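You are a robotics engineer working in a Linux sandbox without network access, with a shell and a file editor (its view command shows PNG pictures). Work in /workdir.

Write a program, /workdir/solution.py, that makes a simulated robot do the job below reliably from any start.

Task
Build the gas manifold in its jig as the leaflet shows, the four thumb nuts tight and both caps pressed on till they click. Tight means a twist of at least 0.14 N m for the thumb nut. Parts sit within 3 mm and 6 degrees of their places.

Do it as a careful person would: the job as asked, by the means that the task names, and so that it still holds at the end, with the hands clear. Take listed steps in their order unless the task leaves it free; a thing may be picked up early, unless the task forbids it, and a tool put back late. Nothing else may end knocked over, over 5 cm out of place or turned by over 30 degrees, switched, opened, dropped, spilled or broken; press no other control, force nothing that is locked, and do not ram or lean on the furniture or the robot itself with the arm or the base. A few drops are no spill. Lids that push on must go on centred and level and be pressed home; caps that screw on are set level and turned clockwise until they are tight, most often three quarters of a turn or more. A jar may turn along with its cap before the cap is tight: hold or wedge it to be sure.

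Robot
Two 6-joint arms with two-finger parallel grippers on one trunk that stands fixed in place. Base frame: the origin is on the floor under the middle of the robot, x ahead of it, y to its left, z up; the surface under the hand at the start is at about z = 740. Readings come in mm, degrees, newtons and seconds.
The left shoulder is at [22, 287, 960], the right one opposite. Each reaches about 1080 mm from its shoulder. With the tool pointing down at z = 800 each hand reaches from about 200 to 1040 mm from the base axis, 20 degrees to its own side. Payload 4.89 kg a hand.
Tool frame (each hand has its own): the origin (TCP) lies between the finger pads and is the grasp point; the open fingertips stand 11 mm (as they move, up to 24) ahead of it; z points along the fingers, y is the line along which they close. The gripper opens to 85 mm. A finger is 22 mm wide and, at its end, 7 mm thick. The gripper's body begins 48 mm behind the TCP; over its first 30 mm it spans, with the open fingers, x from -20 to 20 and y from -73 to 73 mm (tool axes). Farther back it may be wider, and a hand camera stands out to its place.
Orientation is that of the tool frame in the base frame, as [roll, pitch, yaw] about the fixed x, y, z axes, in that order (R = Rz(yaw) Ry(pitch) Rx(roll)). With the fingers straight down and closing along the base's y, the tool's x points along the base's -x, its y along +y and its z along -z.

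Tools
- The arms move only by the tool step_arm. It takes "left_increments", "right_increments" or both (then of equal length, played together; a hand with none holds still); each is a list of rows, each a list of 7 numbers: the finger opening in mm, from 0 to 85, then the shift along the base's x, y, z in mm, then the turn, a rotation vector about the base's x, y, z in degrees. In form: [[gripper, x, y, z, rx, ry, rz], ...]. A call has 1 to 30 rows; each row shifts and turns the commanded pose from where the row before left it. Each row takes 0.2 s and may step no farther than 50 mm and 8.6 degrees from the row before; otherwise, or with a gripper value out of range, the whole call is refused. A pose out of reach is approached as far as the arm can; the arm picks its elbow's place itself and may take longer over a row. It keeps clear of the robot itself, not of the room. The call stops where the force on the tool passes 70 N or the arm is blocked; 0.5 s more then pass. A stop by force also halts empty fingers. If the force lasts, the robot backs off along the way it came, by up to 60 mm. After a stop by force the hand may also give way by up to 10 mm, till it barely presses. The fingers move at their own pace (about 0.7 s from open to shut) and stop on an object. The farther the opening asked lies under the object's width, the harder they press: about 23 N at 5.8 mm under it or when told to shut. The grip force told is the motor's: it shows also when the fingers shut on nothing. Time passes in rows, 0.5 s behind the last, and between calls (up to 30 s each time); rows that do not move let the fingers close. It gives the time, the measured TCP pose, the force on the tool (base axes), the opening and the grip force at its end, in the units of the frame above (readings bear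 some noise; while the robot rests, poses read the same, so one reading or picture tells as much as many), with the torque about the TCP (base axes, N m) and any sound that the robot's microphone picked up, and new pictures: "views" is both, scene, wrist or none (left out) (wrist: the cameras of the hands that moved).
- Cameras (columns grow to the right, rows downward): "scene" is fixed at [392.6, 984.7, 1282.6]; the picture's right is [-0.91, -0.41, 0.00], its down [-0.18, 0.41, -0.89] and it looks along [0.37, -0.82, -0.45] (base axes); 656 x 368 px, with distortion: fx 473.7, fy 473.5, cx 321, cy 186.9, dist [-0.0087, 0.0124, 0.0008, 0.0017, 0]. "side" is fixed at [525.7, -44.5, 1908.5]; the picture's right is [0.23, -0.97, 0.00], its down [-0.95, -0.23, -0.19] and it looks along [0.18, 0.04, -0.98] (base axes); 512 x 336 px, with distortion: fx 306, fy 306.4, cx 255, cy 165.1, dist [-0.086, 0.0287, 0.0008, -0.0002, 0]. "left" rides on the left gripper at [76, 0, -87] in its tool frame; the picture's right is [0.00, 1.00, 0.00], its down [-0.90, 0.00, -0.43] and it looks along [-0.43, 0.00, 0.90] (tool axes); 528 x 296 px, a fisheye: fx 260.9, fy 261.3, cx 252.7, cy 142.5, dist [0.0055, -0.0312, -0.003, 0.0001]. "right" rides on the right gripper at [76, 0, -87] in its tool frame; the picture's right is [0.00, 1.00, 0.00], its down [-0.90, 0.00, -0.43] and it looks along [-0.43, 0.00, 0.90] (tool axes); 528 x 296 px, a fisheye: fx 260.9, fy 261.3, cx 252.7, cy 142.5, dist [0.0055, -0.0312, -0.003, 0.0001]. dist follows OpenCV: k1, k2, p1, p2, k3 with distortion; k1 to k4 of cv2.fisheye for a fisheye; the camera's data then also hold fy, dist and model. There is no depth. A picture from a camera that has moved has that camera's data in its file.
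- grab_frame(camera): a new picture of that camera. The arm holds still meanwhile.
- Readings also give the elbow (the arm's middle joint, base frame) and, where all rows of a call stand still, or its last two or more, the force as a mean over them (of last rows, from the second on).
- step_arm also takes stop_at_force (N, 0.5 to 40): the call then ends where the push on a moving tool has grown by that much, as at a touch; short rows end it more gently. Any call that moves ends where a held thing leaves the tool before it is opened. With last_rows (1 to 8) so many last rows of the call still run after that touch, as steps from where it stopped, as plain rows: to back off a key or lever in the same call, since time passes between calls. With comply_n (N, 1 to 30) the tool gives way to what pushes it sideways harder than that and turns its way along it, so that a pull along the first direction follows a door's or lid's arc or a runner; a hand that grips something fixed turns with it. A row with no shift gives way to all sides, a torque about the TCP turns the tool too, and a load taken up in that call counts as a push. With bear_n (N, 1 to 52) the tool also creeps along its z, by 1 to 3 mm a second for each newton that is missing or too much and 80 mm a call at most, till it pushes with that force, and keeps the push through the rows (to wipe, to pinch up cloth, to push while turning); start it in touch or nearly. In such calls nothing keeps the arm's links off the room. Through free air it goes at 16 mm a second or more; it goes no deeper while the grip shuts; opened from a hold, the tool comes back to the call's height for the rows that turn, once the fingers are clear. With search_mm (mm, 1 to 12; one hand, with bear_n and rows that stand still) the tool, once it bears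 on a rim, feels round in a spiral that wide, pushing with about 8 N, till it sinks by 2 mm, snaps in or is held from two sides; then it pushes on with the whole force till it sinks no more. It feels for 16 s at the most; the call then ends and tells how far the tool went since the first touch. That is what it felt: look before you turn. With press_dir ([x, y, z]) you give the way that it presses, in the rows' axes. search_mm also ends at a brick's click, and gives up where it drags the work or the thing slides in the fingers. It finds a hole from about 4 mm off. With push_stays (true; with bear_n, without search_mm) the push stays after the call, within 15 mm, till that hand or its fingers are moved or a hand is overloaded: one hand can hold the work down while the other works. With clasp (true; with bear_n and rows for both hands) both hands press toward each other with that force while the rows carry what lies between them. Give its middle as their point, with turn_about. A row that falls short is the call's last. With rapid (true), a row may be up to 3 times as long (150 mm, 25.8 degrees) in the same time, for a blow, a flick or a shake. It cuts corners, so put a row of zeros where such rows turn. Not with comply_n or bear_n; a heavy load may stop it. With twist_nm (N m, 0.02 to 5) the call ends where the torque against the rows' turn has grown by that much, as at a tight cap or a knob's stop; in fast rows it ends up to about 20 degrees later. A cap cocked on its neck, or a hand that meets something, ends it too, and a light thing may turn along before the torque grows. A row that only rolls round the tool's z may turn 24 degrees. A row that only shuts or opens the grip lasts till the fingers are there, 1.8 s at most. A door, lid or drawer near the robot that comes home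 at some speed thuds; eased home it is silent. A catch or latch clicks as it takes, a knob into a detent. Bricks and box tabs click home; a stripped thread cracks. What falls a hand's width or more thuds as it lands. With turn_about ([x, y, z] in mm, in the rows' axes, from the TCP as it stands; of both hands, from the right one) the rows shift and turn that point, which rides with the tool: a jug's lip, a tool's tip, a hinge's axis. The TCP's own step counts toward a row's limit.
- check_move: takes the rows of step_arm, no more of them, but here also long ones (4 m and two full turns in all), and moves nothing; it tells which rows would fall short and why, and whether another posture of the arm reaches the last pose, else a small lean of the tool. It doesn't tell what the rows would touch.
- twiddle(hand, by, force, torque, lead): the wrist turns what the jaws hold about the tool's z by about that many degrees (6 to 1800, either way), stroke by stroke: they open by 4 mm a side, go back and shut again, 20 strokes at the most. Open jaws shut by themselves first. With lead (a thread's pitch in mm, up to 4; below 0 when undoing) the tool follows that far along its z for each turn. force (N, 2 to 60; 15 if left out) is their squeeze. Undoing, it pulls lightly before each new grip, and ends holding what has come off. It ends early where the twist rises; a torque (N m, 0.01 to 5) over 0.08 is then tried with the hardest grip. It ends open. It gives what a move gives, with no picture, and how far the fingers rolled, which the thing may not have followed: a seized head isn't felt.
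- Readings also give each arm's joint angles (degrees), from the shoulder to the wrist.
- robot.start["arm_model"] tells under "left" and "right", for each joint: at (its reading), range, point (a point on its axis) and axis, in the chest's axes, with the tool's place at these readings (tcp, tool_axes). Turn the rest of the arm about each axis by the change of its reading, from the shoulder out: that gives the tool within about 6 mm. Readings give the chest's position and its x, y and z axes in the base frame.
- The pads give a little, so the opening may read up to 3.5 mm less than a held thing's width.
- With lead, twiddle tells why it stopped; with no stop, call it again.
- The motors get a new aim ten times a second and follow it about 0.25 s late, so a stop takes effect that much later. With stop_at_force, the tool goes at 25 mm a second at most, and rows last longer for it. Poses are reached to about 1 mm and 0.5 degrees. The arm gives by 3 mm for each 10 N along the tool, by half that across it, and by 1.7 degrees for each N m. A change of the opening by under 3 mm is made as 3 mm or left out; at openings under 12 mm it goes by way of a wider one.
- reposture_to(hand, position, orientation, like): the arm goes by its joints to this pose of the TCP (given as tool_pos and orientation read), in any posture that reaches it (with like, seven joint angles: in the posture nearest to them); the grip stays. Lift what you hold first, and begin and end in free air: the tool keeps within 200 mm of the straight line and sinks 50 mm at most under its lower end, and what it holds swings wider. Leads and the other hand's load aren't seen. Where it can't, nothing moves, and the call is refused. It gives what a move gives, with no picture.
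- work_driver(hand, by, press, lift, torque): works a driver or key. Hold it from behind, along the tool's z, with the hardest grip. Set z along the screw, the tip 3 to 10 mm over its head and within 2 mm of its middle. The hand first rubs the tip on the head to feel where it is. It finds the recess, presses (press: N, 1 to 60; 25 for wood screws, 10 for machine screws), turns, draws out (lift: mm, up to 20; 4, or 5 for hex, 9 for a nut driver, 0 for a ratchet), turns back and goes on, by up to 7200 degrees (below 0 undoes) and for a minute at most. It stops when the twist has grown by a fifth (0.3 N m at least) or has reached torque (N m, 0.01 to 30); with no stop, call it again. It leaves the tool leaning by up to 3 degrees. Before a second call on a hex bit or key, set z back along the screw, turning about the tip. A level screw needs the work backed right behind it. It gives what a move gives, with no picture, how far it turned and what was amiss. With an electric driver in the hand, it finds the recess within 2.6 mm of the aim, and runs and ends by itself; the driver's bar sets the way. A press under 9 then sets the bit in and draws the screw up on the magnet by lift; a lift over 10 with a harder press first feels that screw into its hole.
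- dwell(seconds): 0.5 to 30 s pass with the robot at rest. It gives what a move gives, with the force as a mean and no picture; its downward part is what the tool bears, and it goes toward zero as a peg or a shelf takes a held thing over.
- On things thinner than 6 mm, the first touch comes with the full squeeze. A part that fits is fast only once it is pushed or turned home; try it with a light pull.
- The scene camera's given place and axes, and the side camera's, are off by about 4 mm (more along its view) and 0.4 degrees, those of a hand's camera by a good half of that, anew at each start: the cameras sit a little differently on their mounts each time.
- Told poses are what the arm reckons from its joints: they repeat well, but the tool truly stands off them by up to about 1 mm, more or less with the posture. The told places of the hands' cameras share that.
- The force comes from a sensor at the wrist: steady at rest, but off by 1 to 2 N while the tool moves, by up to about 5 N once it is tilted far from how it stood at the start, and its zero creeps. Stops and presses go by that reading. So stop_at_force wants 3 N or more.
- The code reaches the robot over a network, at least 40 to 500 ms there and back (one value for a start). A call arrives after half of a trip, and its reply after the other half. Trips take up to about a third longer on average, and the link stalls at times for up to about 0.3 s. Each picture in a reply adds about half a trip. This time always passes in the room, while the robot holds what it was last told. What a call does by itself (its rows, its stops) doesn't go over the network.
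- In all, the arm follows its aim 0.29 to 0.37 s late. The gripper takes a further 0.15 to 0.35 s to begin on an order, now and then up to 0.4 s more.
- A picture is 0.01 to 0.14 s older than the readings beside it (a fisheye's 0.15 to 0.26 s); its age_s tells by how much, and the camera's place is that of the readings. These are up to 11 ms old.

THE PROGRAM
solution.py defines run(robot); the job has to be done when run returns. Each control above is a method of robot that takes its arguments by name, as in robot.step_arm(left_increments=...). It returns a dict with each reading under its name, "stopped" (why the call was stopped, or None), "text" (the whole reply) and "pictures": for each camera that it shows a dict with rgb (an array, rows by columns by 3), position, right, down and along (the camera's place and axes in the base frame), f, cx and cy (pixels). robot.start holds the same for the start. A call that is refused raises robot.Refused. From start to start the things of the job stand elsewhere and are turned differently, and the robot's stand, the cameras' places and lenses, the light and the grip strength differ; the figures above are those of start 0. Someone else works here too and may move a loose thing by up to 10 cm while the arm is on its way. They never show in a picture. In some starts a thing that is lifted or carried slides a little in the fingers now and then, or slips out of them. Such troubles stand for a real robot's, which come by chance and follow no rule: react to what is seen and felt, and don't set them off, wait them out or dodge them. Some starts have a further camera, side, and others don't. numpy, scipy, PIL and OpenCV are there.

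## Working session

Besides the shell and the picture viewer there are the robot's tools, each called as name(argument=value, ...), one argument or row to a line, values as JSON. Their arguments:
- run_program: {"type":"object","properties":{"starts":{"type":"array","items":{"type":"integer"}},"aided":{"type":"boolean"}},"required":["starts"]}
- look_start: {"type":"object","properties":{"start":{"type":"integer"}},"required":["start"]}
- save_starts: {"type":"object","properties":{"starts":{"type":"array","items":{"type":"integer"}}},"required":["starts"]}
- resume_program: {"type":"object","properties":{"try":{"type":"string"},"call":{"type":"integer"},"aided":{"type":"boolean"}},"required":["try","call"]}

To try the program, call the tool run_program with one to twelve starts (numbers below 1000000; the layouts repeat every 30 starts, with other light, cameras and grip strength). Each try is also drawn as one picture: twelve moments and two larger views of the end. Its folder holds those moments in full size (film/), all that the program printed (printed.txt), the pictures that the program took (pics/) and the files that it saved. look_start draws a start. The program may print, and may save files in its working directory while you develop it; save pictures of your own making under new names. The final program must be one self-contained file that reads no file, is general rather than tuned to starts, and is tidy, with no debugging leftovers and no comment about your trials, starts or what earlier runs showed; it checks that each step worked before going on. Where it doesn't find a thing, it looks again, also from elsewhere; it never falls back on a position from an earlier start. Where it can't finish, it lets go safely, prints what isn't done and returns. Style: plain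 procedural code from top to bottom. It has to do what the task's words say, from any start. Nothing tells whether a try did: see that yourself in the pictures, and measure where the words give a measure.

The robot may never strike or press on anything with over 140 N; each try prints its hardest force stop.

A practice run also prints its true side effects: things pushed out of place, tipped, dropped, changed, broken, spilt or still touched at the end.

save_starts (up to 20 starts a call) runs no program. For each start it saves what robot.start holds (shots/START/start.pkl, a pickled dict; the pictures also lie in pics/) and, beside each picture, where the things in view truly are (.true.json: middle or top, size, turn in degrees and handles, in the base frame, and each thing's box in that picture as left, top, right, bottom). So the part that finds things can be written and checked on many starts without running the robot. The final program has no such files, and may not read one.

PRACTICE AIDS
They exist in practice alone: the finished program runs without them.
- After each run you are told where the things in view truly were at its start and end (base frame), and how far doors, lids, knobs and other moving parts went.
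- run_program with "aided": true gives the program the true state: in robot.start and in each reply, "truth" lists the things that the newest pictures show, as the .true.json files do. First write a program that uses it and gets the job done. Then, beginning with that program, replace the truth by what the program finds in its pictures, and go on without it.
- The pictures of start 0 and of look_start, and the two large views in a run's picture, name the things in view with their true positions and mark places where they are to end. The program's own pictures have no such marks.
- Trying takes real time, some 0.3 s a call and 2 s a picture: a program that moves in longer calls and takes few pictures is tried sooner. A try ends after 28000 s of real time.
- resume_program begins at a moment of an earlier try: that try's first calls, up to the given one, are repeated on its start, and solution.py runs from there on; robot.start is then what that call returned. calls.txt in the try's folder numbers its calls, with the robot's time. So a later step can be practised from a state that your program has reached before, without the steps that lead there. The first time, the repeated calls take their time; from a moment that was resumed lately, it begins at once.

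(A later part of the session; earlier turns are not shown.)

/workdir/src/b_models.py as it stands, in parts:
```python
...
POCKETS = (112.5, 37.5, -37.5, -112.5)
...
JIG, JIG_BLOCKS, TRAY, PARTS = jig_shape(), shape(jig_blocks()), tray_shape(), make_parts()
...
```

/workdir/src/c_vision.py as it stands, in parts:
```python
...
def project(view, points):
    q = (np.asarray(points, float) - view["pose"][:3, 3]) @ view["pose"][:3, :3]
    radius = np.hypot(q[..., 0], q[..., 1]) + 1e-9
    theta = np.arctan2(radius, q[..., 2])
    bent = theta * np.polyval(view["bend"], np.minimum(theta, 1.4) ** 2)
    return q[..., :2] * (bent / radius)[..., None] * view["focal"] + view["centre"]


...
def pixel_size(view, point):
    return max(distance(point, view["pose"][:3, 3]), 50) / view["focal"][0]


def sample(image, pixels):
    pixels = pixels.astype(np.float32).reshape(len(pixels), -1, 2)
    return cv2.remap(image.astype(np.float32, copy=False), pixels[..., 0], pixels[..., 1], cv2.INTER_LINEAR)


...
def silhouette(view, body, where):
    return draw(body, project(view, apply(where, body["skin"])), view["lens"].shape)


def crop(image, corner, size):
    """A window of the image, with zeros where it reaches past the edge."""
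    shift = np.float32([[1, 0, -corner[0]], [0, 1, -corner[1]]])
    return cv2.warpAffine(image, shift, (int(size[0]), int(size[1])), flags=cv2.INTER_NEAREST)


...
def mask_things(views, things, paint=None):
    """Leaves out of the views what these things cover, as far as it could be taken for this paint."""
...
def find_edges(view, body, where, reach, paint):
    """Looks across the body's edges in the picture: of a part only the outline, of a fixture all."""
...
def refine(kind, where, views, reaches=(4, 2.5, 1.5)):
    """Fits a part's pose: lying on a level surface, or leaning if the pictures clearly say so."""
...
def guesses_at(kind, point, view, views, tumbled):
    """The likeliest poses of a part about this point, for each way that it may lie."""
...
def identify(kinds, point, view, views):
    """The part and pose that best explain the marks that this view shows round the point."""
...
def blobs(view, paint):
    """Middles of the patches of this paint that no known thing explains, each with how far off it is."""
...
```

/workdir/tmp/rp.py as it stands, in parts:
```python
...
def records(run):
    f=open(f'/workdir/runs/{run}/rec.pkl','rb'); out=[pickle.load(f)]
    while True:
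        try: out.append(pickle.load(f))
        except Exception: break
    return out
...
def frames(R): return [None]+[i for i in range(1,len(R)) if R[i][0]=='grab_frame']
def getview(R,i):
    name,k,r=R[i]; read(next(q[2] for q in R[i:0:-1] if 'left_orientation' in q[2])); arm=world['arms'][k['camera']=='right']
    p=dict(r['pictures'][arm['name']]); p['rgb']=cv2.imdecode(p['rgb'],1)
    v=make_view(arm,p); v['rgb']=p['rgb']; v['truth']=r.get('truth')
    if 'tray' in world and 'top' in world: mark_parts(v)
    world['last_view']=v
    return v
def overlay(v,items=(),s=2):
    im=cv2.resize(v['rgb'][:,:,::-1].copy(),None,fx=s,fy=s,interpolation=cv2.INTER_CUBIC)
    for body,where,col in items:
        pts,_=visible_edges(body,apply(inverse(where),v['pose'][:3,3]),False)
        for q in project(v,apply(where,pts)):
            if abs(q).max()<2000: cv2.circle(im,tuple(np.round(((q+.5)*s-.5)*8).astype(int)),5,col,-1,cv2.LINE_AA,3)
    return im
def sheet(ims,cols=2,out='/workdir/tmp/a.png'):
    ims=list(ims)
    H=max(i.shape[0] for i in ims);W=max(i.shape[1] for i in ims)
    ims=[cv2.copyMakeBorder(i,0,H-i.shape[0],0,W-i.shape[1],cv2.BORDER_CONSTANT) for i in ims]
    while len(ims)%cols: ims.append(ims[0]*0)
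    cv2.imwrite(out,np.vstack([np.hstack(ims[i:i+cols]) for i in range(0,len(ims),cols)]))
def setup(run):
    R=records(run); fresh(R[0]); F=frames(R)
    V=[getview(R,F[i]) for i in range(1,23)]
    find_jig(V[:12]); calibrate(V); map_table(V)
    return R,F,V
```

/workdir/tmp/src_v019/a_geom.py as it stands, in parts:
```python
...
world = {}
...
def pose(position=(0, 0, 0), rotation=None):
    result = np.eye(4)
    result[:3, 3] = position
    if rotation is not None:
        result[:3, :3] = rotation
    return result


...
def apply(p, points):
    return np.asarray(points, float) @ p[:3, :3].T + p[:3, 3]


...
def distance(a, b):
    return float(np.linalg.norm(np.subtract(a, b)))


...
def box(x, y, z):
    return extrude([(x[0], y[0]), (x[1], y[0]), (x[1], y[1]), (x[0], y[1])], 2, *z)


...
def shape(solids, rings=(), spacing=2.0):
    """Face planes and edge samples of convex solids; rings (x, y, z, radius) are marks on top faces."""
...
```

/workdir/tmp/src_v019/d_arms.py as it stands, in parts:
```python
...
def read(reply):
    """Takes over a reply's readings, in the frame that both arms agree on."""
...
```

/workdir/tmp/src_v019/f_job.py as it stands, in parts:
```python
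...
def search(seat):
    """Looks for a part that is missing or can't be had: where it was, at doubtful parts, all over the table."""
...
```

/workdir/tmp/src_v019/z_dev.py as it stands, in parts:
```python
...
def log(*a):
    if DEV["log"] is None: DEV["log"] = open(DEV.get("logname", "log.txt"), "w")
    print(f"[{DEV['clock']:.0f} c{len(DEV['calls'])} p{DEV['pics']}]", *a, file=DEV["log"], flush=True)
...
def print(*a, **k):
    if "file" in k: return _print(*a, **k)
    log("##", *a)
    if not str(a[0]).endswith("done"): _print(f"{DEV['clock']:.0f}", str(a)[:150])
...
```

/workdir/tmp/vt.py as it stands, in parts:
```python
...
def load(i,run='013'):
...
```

View /workdir/tmp/a.png

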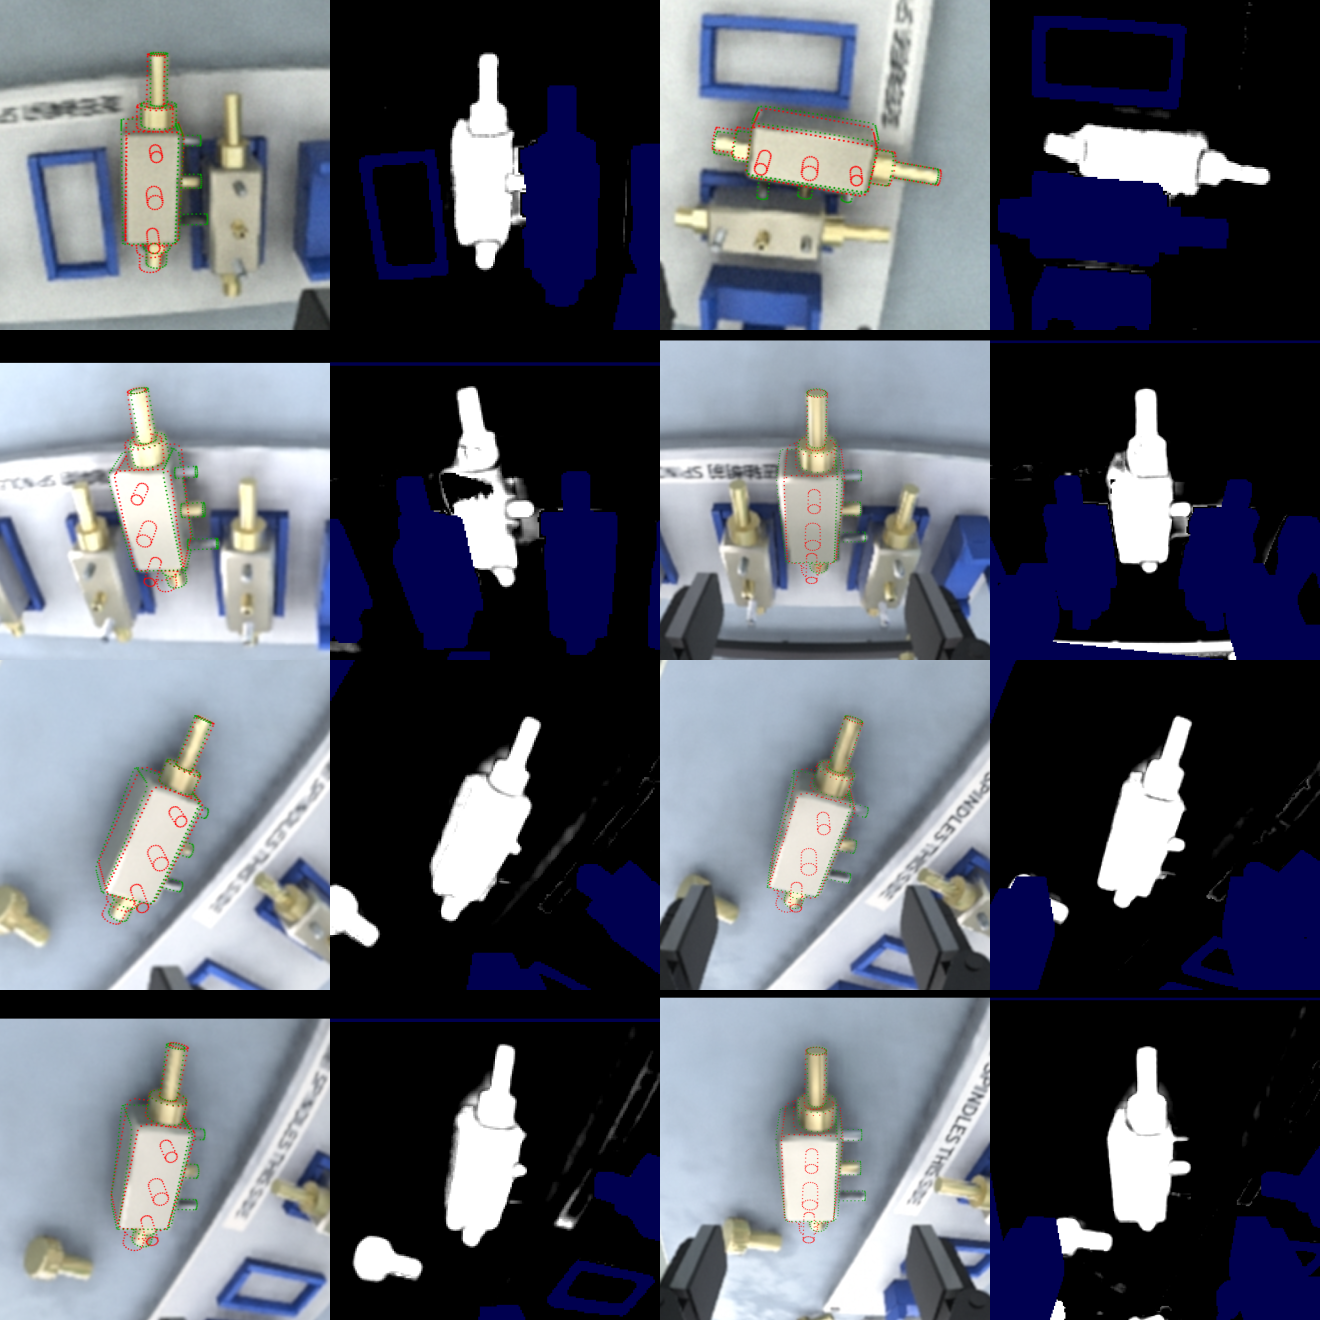

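```bash
cd /workdir/tmp; cat > q7.py <<'EOF'
exec(open('rp.py').read())
import re
def bbc(kind,where):
    s=PARTS[kind]['body']['skin']; return apply(where,(s.min(0)+s.max(0))/2)
def em(kind,where,views):
    f=[find_edges(v,PARTS[kind]['body'],where,1.0,None) for v in views]
    t=np.concatenate([x[3]*np.exp(-(x[2]/x[4])**2/2) for x in f if x]+[[0]]); return t.mean()
def cases(run):
    out=[]
    for l in open(f'../runs/{run}/log.txt'):
        m=re.search(r' p(\d+)\]\s+found valve \[(.*?)\] tilt \d+ s\S+ true-est \[(.*?)\] tilt (\d+)',l)
        if m and int(m[1])>22: out.append((int(m[1]),np.array(m[2].split(),float)+np.array(m[3].split(),float),int(m[4])))
    return out
for run in sys.argv[1:]:
  R,F,V=setup(run); C=cases(run); C=[c for c in C if c[2]<5][:5]+[c for c in C if c[2]>5][::2]+[c for c in C if c[2]>5][-6::2]
  for n,pt,tilt in C:
    vs=[getview(R,F[i]) for i in (n-1,n)]
    if pixel_size(vs[-1],pt)>1.3 or vs[0]['arm'] is not vs[1]['arm']: continue
    world['things']=[dict(kind='valve',pose=world['jig']@pose((0,y,12))) for y in POCKETS if any(t['name']=='stud valve' and distance(t['centre'],apply(world['jig'],(-7.5,y,32)))<4 for v in vs for t in v['truth'])]
    mask_things(vs,world['things'],'brass')
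    G=guesses_at('valve',pt,vs[-1],vs,False); res=[]
    for k in range(3):
        g=sorted(G[4*k:4*k+4],key=lambda g:-g[0])[:2]; res.append(max([refine('valve',x[2],vs,(5,3,1.5)) for x in g],key=lambda x:x[0]))
    print(run,n,tilt,'px %.2f'%pixel_size(vs[-1],pt),np.array([r[0] for r in res]),np.array([em('valve',r[1],vs) for r in res]),np.array([distance(bbc('valve',r[1]),pt) for r in res]).round(),flush=True)
EOF
export OMP_NUM_THREADS=1; (python q7.py 019_start58 > o1.txt 2>&1 & python q7.py 019_start35 019_start32 018_start14 018_start26 > o2.txt 2>&1; wait); cat o1.txt o2.txt
```

```text
019_start58 24 0 px 0.59 [0.86 0.72 0.71] [0.72 0.36 0.33] [1. 9. 9.]
019_start58 28 0 px 0.59 [0.86 0.72 0.72] [0.76 0.44 0.38] [1. 9. 9.]
019_start58 39 0 px 0.62 [0.87 0.73 0.66] [0.75 0.37 0.34] [ 1. 10. 18.]
019_start58 41 0 px 0.59 [0.87 0.72 0.72] [0.74 0.29 0.31] [1. 9. 9.]
019_start58 45 0 px 0.58 [0.85 0.7  0.72] [0.73 0.29 0.43] [ 0. 11. 11.]
019_start58 182 90 px 0.60 [0.75 0.75 0.68] [0.41 0.72 0.43] [9. 1. 8.]
019_start58 200 90 px 0.87 [0.78 0.78 0.7 ] [0.42 0.69 0.48] [ 9.  1. 15.]
019_start58 204 90 px 0.60 [0.86 0.83 0.76] [0.5  0.66 0.49] [10.  1. 15.]
019_start58 208 90 px 0.64 [0.82 0.82 0.75] [0.5  0.71 0.52] [10.  1. 14.]
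019_start58 212 90 px 0.61 [0.76 0.79 0.72] [0.46 0.71 0.51] [10.  1. 14.]
019_start58 204 90 px 0.60 [0.86 0.83 0.76] [0.5  0.66 0.49] [10.  1. 15.]
019_start58 208 90 px 0.64 [0.82 0.82 0.75] [0.5  0.71 0.52] [10.  1. 14.]
019_start58 212 90 px 0.61 [0.76 0.79 0.72] [0.46 0.71 0.51] [10.  1. 14.]
019_start35 36 0 px 0.60 [0.86 0.72 0.71] [0.75 0.36 0.34] [1. 9. 9.]
019_start35 44 0 px 0.60 [0.85 0.71 0.7 ] [0.76 0.36 0.34] [1. 9. 9.]
019_start35 47 90 px 0.90 [0.81 0.77 0.74] [0.5  0.71 0.43] [7. 1. 7.]
019_start35 47 90 px 0.90 [0.81 0.77 0.74] [0.5  0.71 0.43] [7. 1. 7.]
019_start32 24 0 px 0.60 [0.86 0.71 0.71] [0.74 0.38 0.41] [ 2. 10.  9.]
019_start32 27 0 px 0.85 [0.85 0.69 0.67] [0.64 0.44 0.39] [ 2.  9. 11.]
019_start32 29 0 px 0.60 [0.85 0.71 0.71] [0.74 0.35 0.41] [ 1.  9. 10.]
019_start32 33 0 px 0.58 [0.84 0.69 0.7 ] [0.78 0.34 0.37] [2. 9. 9.]
019_start32 37 0 px 0.60 [0.87 0.73 0.71] [0.73 0.33 0.35] [ 1. 10.  9.]
018_start14 27 0 px 0.86 [0.88 0.71 0.72] [0.8  0.4  0.37] [1. 9. 8.]
018_start14 29 0 px 0.61 [0.88 0.73 0.7 ] [0.77 0.44 0.4 ] [ 1. 11. 18.]
018_start14 33 0 px 0.61 [0.86 0.71 0.72] [0.73 0.34 0.37] [1. 9. 9.]
018_start14 37 0 px 0.61 [0.85 0.7  0.7 ] [0.77 0.39 0.36] [1. 8. 9.]
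018_start14 41 0 px 0.63 [0.86 0.71 0.66] [0.75 0.41 0.34] [ 1. 10. 18.]
018_start26 24 0 px 0.61 [0.86 0.71 0.71] [0.8  0.37 0.47] [ 1.  9. 11.]
018_start26 28 1 px 0.61 [0.83 0.7  0.69] [0.77 0.36 0.49] [ 1.  9. 11.]
018_start26 32 0 px 0.61 [0.87 0.7  0.72] [0.78 0.38 0.42] [ 1. 11. 11.]
018_start26 36 0 px 0.61 [0.86 0.72 0.75] [0.77 0.4  0.4 ] [ 1.  9. 10.]
```

```bash
cd /workdir; python - <<'EOF'
import json,glob
seen={}
for f in glob.glob('shots/10[0-5]/pics/000_*.true.json'):
    d=json.load(open(f)); d=d if isinstance(d,list) else d.get('things',d)
    for t in d:
        seen.setdefault(t['name'],t)
for k,t in seen.items(): print(k,{a:b for a,b in t.items() if a in('size','tilt','centre')})
EOF
grep -h -A3 "plan direct.*seal" runs/018_start24/log.txt | grep grasp | head -4; sed -n '/DROP seal/,/c310/p' runs/019_start32/log.txt | sed 's/  */ /g' | cut -c1-200 | grep -v "found \(nut\|saddle\|valve\|pipe\|inlet\|test\)"; sed -n '/DROP seal/,$p' runs/019_start40/log.txt | sed 's/  */ /g' | cut -c1-200 | grep -v "found \(nut\|saddle\|valve\|pipe\|inlet\|test\)" | head -60
```

```text
manifold pipe {'centre': [930.0, 132.0, 773.0], 'size': [387.0, 44.0, 67.0], 'tilt': 0}
stud valve {'centre': [801.0, 432.0, 760.0], 'size': [24.0, 101.0, 40.0], 'tilt': 0}
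spigot seal {'centre': [814.0, -165.0, 764.0], 'size': [14.0, 14.0, 4.0], 'tilt': 0}
pipe saddle {'centre': [683.0, -131.0, 752.0], 'size': [18.0, 53.0, 23.0], 'tilt': 0}
thumb nut {'centre': [979.0, 53.0, 749.0], 'size': [22.0, 22.0, 35.0], 'tilt': 77}
[306 c170 p40]   grasp opening 13.3
[351 c199 p44]   grasp opening 13.3
[392 c224 p48]   grasp opening 14.4
[429 c248 p52]   grasp opening 14.4
[329 c175 p45] DROP seal [ 0.3 89.5 71.6]
[332 c177 p45] ## the seal slipped out of the fingers
[334 c178 p45] search seal 0 [805.8 102.8 809.6]
[352 c185 p48] found seal [776. 102. 759.] tilt 90 s0.75 true-est [-0.4 -1.7 -0.9] tilt 90 shown 0.99
[352 c185 p48] plan direct 2.2 seal [ 814. -304. 764.] tilt 0 s0.85 true-est [-0.3 -1.2 0. ] tilt 0 | r [ 814. -301. 785.] tilt 8 cam 0.1 yaw -90 -> r [803. 125. 801.] tilt 8 cam 0.1 yaw 15
[363 c190 p50] found seal [ 814. -305. 764.] tilt 0 s0.89 true-est [-0.3 -0.3 0.1] tilt 0 shown 1.00
[363 c190 p50] plan direct 1.2 seal [ 814. -305. 764.] tilt 0 s0.89 true-est [-0.3 -0.3 0.1] tilt 0 | r [ 814. -302. 785.] tilt 8 cam 0.1 yaw -90 -> r [803. 125. 801.] tilt 8 cam 0.1 yaw 15
[376 c198 p50] descend left 0.1 lateral [-0.4 -0.3]
[378 c199 p50] grasp opening 14.4
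[386 c203 p51] hover jig [ 0.4 0.2 -0.9] seal [806. 125. 802.] tilt 0 s0.89 true-est [-0.9 -1. 1.1] tilt 7
[396 c210 p51] descend left 6.6 lateral [0.1 0.7]
[401 c211 p51] step_arm stopped in row 4 (right hand): it sank and bears again, or is held from two {'the right tool went since the first touch': [-2.2, -2.8, 0.8]}
[406 c215 p52] seated True seal [805. 126. 780.] tilt 0 s0.89 true-est [-1.4 -0.6 0. ] tilt 0
[406 c215 p52] ## seal at 112 mm: done
[406 c215 p52] plan direct 2.8 seal [ 815. -264. 764.] tilt 0 s0.85 true-est [-0.5 -0.9 0. ] tilt 0 | r [ 815. -264. 785.] tilt 0 cam -0.0 yaw -0 -> r [805. 51. 801.] tilt 0 cam -0.0 yaw 30
[412 c219 p54] found seal [ 815. -264. 764.] tilt 0 s0.88 true-est [-0.6 -0.8 0.1] tilt 0 shown 1.00
[412 c219 p54] plan direct 1.9 seal [ 815. -264. 764.] tilt 0 s0.88 true-est [-0.6 -0.8 0.1] tilt 0 | r [ 815. -264. 785.] tilt 0 cam 0.0 yaw 0 -> r [805. 51. 801.] tilt 0 cam -0.0 yaw 30
[421 c223 p54] descend left -1.3 lateral [ 0.2 -0.2]
[422 c224 p54] grasp opening 14.0
[429 c228 p55] hover jig [ 0. 0.4 -0.4] seal [805. 50. 805.] tilt 0 s0.88 true-est [-0.1 -1.2 -0.1] tilt 4
[440 c235 p55] descend left 2.3 lateral [-1.1 0.3]
[445 c239 p56] seated True seal [805. 51. 780.] tilt 0 s0.88 true-est [-1.5 -0.6 0. ] tilt 0
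[445 c239 p56] ## seal at 38 mm: done
[445 c239 p56] plan direct 2.8 seal [ 815. -384. 764.] tilt 0 s0.84 true-est [-0.5 -1.3 -0. ] tilt 0 | r [ 815. -384. 785.] tilt 0 cam -0.0 yaw -0 -> r [806. -24. 801.] tilt 0 cam -0.0 yaw 15
[451 c243 p58] found seal [ 815. -384. 764.] tilt 0 s0.88 true-est [-0.6 -1.1 0.1] tilt 0 shown 1.00
[451 c243 p58] plan direct 1.8 seal [ 815. -384. 764.] tilt 0 s0.88 true-est [-0.6 -1.1 0.1] tilt 0 | r [ 815. -384. 785.] tilt 0 cam -0.0 yaw 0 -> r [806. -24. 801.] tilt 0 cam -0.0 yaw 15
[464 c251 p58] descend left 0.3 lateral [-0.6 -0.4]
[466 c252 p58] grasp opening 14.0
[472 c256 p59] hover jig [-0.6 0.5 -0. ] seal [806. -25. 803.] tilt 0 s0.88 true-est [-0.6 -1.3 2.2] tilt 1
[478 c259 p59] descend left 0.6 lateral [-0.1 -0.3]
[483 c263 p60] seated True seal [806. -24. 780.] tilt 0 s0.88 true-est [-1.5 0.4 0. ] tilt 0
[483 c263 p60] ## seal at -38 mm: done
[483 c263 p60] plan relay 25.8 seal [776. 102. 759.] tilt 90 s0.75 true-est [-0.4 -1.7 -0.9] tilt 90 | r [774. 93. 780.] tilt 24 cam 0.4 yaw 75 -> r [707. -43. 768.] tilt 24 cam 0.4 yaw 19
[492 c267 p62] found seal [777. 102. 759.] tilt 90 s0.90 true-est [-0.6 -1.8 -0.9] tilt 90 shown 1.00
[492 c267 p62] plan relay 24.9 seal [777. 102. 759.] tilt 90 s0.90 true-est [-0.6 -1.8 -0.9] tilt 90 | r [774. 93. 780.] tilt 24 cam 0.4 yaw 75 -> r [ 707. -122. 768.] tilt 24 cam 0.4 yaw 13
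[505 c275 p62] descend left -0.6 lateral [ 0.3 -0.6]
[506 c276 p62] grasp opening 13.7
[522 c286 p62] descend left 0.1 lateral [-0.5 0.2]
[525 c288 p62] plan relay 21.8 seal [ 716. -120. 747.] tilt 90 s0.90 | l [ 716. -120. 765.] tilt 0 cam 0.0 yaw -90 -> l [ 716. -120. 765.] tilt 0 cam 0.0 yaw -60
[540 c294 p64] found seal [ 715. -120. 747.] tilt 90 s0.81 true-est [-0. -1.1 -0.9] tilt 90 shown 0.99
[540 c294 p64] plan relay 20.8 seal [ 715. -120. 747.] tilt 90 s0.81 true-est [-0. -1.1 -0.9] tilt 90 | l [ 715. -120. 765.] tilt 0 cam -0.0 yaw -90 -> l [ 716. -120. 765.] tilt 0 cam 0.0 yaw -60
[552 c302 p64] descend left 0.5 lateral [0.1 0.2]
[555 c304 p64] ## the fingers didn't get hold of the seal
[557 c305 p64] plan relay 21.5 seal [ 715. -120. 747.] tilt 90 s0.81 true-est [-0. -1.1 -0.9] tilt 90 | l [ 715. -120. 765.] tilt 0 cam 0.0 yaw -75 -> l [ 716. -120. 765.] tilt 0 cam -0.0 yaw -45
[563 c310 p66] found seal [ 715. -120. 747.] tilt 90 s0.80 true-est [-0.2 -0.6 -0.9] tilt 90 shown 1.00
[353 c183 p45] DROP seal [ 1.2 57.9 70.7]
[356 c185 p45] ## the seal slipped out of the fingers
[358 c186 p45] search seal 0 [856.2 170.5 808.8]
[372 c192 p48] found seal [853. 186. 759.] tilt 90 s0.73 true-est [ 0.4 -1. -0.9] tilt 90 shown 0.99
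[372 c192 p48] plan direct 6.2 seal [ 864. -204. 764.] tilt 0 s0.85 true-est [ 0.4 -1.2 0. ] tilt 0 | l [ 859. -200. 785.] tilt 32 cam 0.5 yaw -45 -> l [849. 225. 801.] tilt 32 cam 0.5 yaw 0
[379 c196 p50] found seal [ 864. -205. 764.] tilt 0 s0.88 true-est [-0.4 -0.2 0.1] tilt 0 shown 1.00
[379 c196 p50] plan direct 5.3 seal [ 864. -205. 764.] tilt 0 s0.88 true-est [-0.4 -0.2 0.1] tilt 0 | l [ 860. -200. 785.] tilt 32 cam 0.5 yaw -45 -> l [849. 225. 801.] tilt 32 cam 0.5 yaw 0
[392 c204 p50] descend left 0.2 lateral [-0.6 0.1]
[394 c205 p50] grasp opening 14.4
[401 c209 p51] hover jig [-0.2 -0.4 0.2] seal [855. 225. 801.] tilt 0 s0.88 true-est [-0.3 -0. 0.5] tilt 9
[412 c216 p51] descend left 3.2 lateral [-0.2 0.2]
[417 c220 p52] seated True seal [855. 225. 780.] tilt 0 s0.88 true-est [-0.1 -1.4 0. ] tilt 0
[417 c220 p52] ## seal at 112 mm: done
[417 c220 p52] plan direct 5.6 seal [ 864. -283. 764.] tilt 0 s0.82 true-est [ 0.3 -1.8 0. ] tilt 0 | r [ 858. -283. 785.] tilt 32 cam 0.5 yaw -0 -> r [849. 150. 801.] tilt 32 cam 0.5 yaw 0
[427 c225 p54] found seal [ 865. -284. 764.] tilt 0 s0.87 true-est [-1.2 -1.2 0. ] tilt 0 shown 1.00
[427 c225 p54] plan direct 4.7 seal [ 865. -284. 764.] tilt 0 s0.87 true-est [-1.2 -1.2 0. ] tilt 0 | r [ 859. -284. 785.] tilt 32 cam 0.5 yaw -0 -> r [849. 150. 801.] tilt 32 cam 0.5 yaw 0
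[440 c233 p54] descend left -0.9 lateral [ 0.3 -0.1]
[442 c234 p54] grasp opening 14.0
[449 c238 p55] hover jig [ 0.1 0.5 -0.2] seal [855. 150. 801.] tilt 0 s0.87 true-est [-1.1 -0.9 0.6] tilt 1
[460 c245 p55] descend left 4.2 lateral [-0.7 -0. ]
[465 c249 p56] seated True seal [855. 150. 780.] tilt 0 s0.87 true-est [-1.1 -0.4 0. ] tilt 0
[465 c249 p56] ## seal at 38 mm: done
[465 c249 p56] plan direct 2.8 seal [ 864. -243. 764.] tilt 0 s0.84 | r [ 864. -246. 785.] tilt 8 cam 0.1 yaw 105 -> r [853. 74. 801.] tilt 8 cam 0.1 yaw 30
[473 c253 p58] found seal [ 864. -243. 764.] tilt 0 s0.89 true-est [ 0.1 -1.7 0. ] tilt 0 shown 1.00
[473 c253 p58] plan direct 3.3 seal [ 864. -243. 764.] tilt 0 s0.89 true-est [ 0.1 -1.7 0. ] tilt 0 | r [ 865. -246. 785.] tilt 8 cam 0.1 yaw 105 -> r [853. 74. 801.] tilt 8 cam 0.1 yaw 30
[486 c261 p58] descend left -0.7 lateral [-0.1 -0.4]
[488 c262 p58] grasp opening 13.1
[493 c264 p58] DROP seal [ 0.2 -43.1 72.6]
[496 c266 p58] ## the seal slipped out of the fingers
[498 c267 p58] search seal 0 [855.5 69.6 810.6]
[516 c274 p61] search seal 1 None
[556 c299 p73] found seal [854. 185. 759.] tilt 90 s0.69 true-est [-0.8 -0.4 -0.9] tilt 90 shown 0.99
[556 c299 p73] things 18 False
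[556 c299 p73] plan relay 23.5 seal [854. 185. 759.] tilt 90 s0.69 true-est [-0.8 -0.4 -0.9] tilt 90 | l [854. 185. 777.] tilt 0 cam -0.0 yaw -90 -> l [760. 120. 766.] tilt 0 cam 0.0 yaw -16
[575 c304 p75] found seal [854. 185. 759.] tilt 90 s0.80 true-est [-0.6 -0.3 -0.9] tilt 90 shown 1.00
[575 c304 p75] plan relay 22.5 seal [854. 185. 759.] tilt 90 s0.80 true-est [-0.6 -0.3 -0.9] tilt 90 | l [854. 185. 778.] tilt 0 cam 0.0 yaw -90 -> l [760. 120. 766.] tilt 0 cam -0.0 yaw 1
[590 c312 p75] descend left 0.0 lateral [-0.7 -0.3]
[591 c313 p75] grasp opening 13.1
[608 c323 p75] descend left 0.1 lateral [ 0.9 -0.5]
[611 c325 p75] plan relay 21.7 seal [760. 120. 747.] tilt 90 s0.80 | r [760. 120. 765.] tilt 0 cam 0.0 yaw 60 -> r [760. 120. 765.] tilt 0 cam 0.0 yaw 30
[627 c331 p77] found seal [761. 121. 747.] tilt 90 s0.81 true-est [-0.6 -1.7 -0.9] tilt 90 shown 1.00
[627 c331 p77] plan relay 20.9 seal [761. 121. 747.] tilt 90 s0.81 true-est [-0.6 -1.7 -0.9] tilt 90 | r [761. 121. 765.] tilt 0 cam 0.0 yaw 60 -> r [760. 40. 765.] tilt 0 cam -0.0 yaw 26
[642 c338 p77] descend left -1.2 lateral [-0.3 -0.3]
[646 c340 p77] ## the fingers didn't get hold of the seal
[647 c341 p77] plan relay 21.5 seal [761. 121. 747.] tilt 90 s0.81 true-est [-0.6 -1.7 -0.9] tilt 90 | r [761. 121. 765.] tilt 0 cam -0.0 yaw 75 -> r [760. 120. 765.] tilt 0 cam 0.0 yaw 41
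[656 c346 p79] found seal [760. 121. 747.] tilt 90 s0.79 true-est [ 0.4 -2.1 -0.9] tilt 90 shown 1.00
[656 c346 p79] plan relay 21.3 seal [760. 121. 747.] tilt 90 s0.79 true-est [ 0.4 -2.1 -0.9] tilt 90 | r [760. 121. 765.] tilt 0 cam -0.0 yaw 75 -> r [760. 40. 765.] tilt 0 cam 0.0 yaw 13
[672 c354 p79] descend left 1.1 lateral [ 0. -0.9]
[676 c356 p79] ## the fingers didn't get hold of the seal
[678 c357 p79] plan relay 21.7 seal [760. 121. 747.] tilt 90 s0.79 true-est [ 0.4 -2.1 -0.9] tilt 90 | r [757. 117. 767.] tilt 12 cam 0.2 yaw 60 -> r [756. 118. 767.] tilt 12 cam 0.2 yaw 28
[687 c362 p81] found seal [760. 121. 747.] tilt 90 s0.81 true-est [-0.8 -2. -0.9] tilt 90 shown 1.00
[687 c362 p81] plan relay 21.3 seal [760. 121. 747.] tilt 90 s0.81 true-est [-0.8 -2. -0.9] tilt 90 | r [758. 117. 767.] tilt 12 cam 0.2 yaw 60 -> r [756. 38. 767.] tilt 12 cam 0.2 yaw 21
[700 c367 p81] descend left 0.0 lateral [-0.1 0.1]
[702 c369 p81] ## the fingers didn't get hold of the seal
[704 c370 p81] plan relay 21.5 seal [760. 121. 747.] tilt 90 s0.81 true-est [-0.8 -2. -0.9] tilt 90 | r [759. 117. 767.] tilt 12 cam 0.2 yaw 75 -> r [757. 117. 767.] tilt 12 cam 0.2 yaw 36
[713 c375 p83] found seal [759. 122. 747.] tilt 90 s0.78 true-est [-0.1 -1.9 -0.9] tilt 90 shown 1.00
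[713 c375 p83] plan relay 21.3 seal [759. 122. 747.] tilt 90 s0.78 true-est [-0.1 -1.9 -0.9] tilt 90 | r [758. 118. 767.] tilt 12 cam 0.2 yaw 75 -> r [757. 117. 767.] tilt 12 cam 0.2 yaw 40
[730 c383 p83] descend left 0.4 lateral [0.1 0.5]
[732 c385 p83] ## the fingers didn't get hold of the seal
[734 c386 p83] plan relay 22.2 seal [759. 122. 747.] tilt 90 s0.78 true-est [-0.1 -1.9 -0.9] tilt 90 | l [759. 122. 765.] tilt 0 cam -0.0 yaw -120 -> l [760. 120. 765.] tilt 0 cam 0.0 yaw -5
```

```bash
cd /workdir/tmp; cat > q8.py <<'EOF'
exec(open('rp.py').read())
R=records('019_start40'); F=frames(R); seen={}
for n in range(58,min(len(F),100)):
    for t in R[F[n]][2].get('truth') or []:
        if 'seal' in t['name']: seen.setdefault((tuple(t['centre']),t['tilt']),n)
print(seen)
EOF
python q8.py; ls ../runs/019_start40/ ../runs/019_start40/film | head -30
```

```text
{((853.0, 185.0, 758.0), 90): 58, ((855.0, 224.0, 780.0), 0): 58, ((864.0, -245.0, 764.0), 0): 58, ((657.0, -13.0, 746.0), 90): 59, ((854.0, 150.0, 780.0), 0): 59, ((760.0, 119.0, 746.0), 90): 76, ((759.0, 119.0, 746.0), 90): 80, ((759.0, 120.0, 746.0), 90): 82, ((758.0, 119.0, 746.0), 90): 84, ((760.0, 120.0, 746.0), 90): 92, ((758.0, 120.0, 746.0), 90): 98}
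../runs/019_start40/:
calls.txt
film
film.png
log.txt
pics
printed.txt
rec.pkl
solution.py

../runs/019_start40/film:
00_0s.png
01_35s.png
02_75s.png
03_131s.png
04_192s.png
05_271s.png
06_377s.png
07_523s.png
08_724s.png
09_847s.png
10_990s.png
11_1136s.png
```

```bash
cd /workdir/tmp; cat > q9.py <<'EOF'
exec(open('rp.py').read())
R,F,V=setup('019_start40')
def cropv(v,pt,im,s,r=25,o=200):
    u=project(v,np.array(pt,float)); r=int(r/pixel_size(v,pt)); return cv2.resize(crop(im,np.round(u*s).astype(int)-r*s,(2*r*s,2*r*s)),(o,o),interpolation=cv2.INTER_CUBIC)
pt=np.array([657,-13,746.]); vs=[getview(R,F[i]) for i in range(62,74)]; ims=[]
for v in vs:
    b=[(round(c,2),p.round()) for c,p in blobs(v,'red') if distance(p,pt)<30]
    if sample(v['usable'],project(v,pt[None]))[0,0]>.5 and pixel_size(v,pt)<2:
        print(b,pixel_size(v,pt),(v['red']*silhouette(v,shape([box((-15,15),(-15,15),(-6,8))]),pose(pt))).sum()*pixel_size(v,pt)**2)
        ims+=[cropv(v,pt,v['rgb'][:,:,::-1].copy(),1),cropv(v,pt,np.dstack([v['red']*255]*3).astype(np.uint8),1)]
        if b: t=identify(['seal'],b[0][1],v,vs); print(t['score'],t['shown'],t['pose'][:3,3],t['pose'][:3,2])
for i in (76,77,78,79):
    v=getview(R,F[i]); p=np.array([760,119,746.]); ims+=[cropv(v,p,v['rgb'][:,:,::-1].copy(),1,15),cropv(v,p,np.dstack([v['red']*255]*3).astype(np.uint8),1,15)]
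sheet(ims,8)
EOF
python q9.py
```

```text
(no output)
```

View /workdir/tmp/a.png

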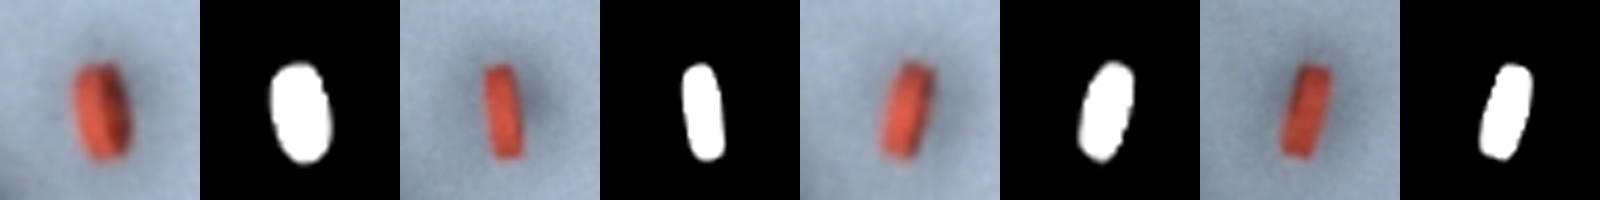

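```bash
cd /workdir/tmp; cat > q9.py <<'EOF'
exec(open('rp.py').read())
R,F,V=setup('019_start40')
def cropv(v,pt,im,s,r=25,o=400):
    u=project(v,np.array(pt,float)); r=int(r/pixel_size(v,pt)); return cv2.resize(crop(im,np.round(u*s).astype(int)-r*s,(2*r*s,2*r*s)),(o,o),interpolation=cv2.INTER_CUBIC)
pt=np.array([657,-13,746.]); vs=[getview(R,F[i]) for i in range(59,74)]; ims=[]
vs.sort(key=lambda v:pixel_size(v,pt)+9*(sample(v['lens'],project(v,pt[None]))[0,0]<.5))
for v in vs[:4]:
    im=overlay(v,[(shape([box((650,660),(-50,20),(739.9,740))]),np.eye(4),(0,0,255))],3); ims+=[cropv(v,pt,im,3,50)]
sheet(ims,4)
EOF
python q9.py
```

```text
(no output)
```

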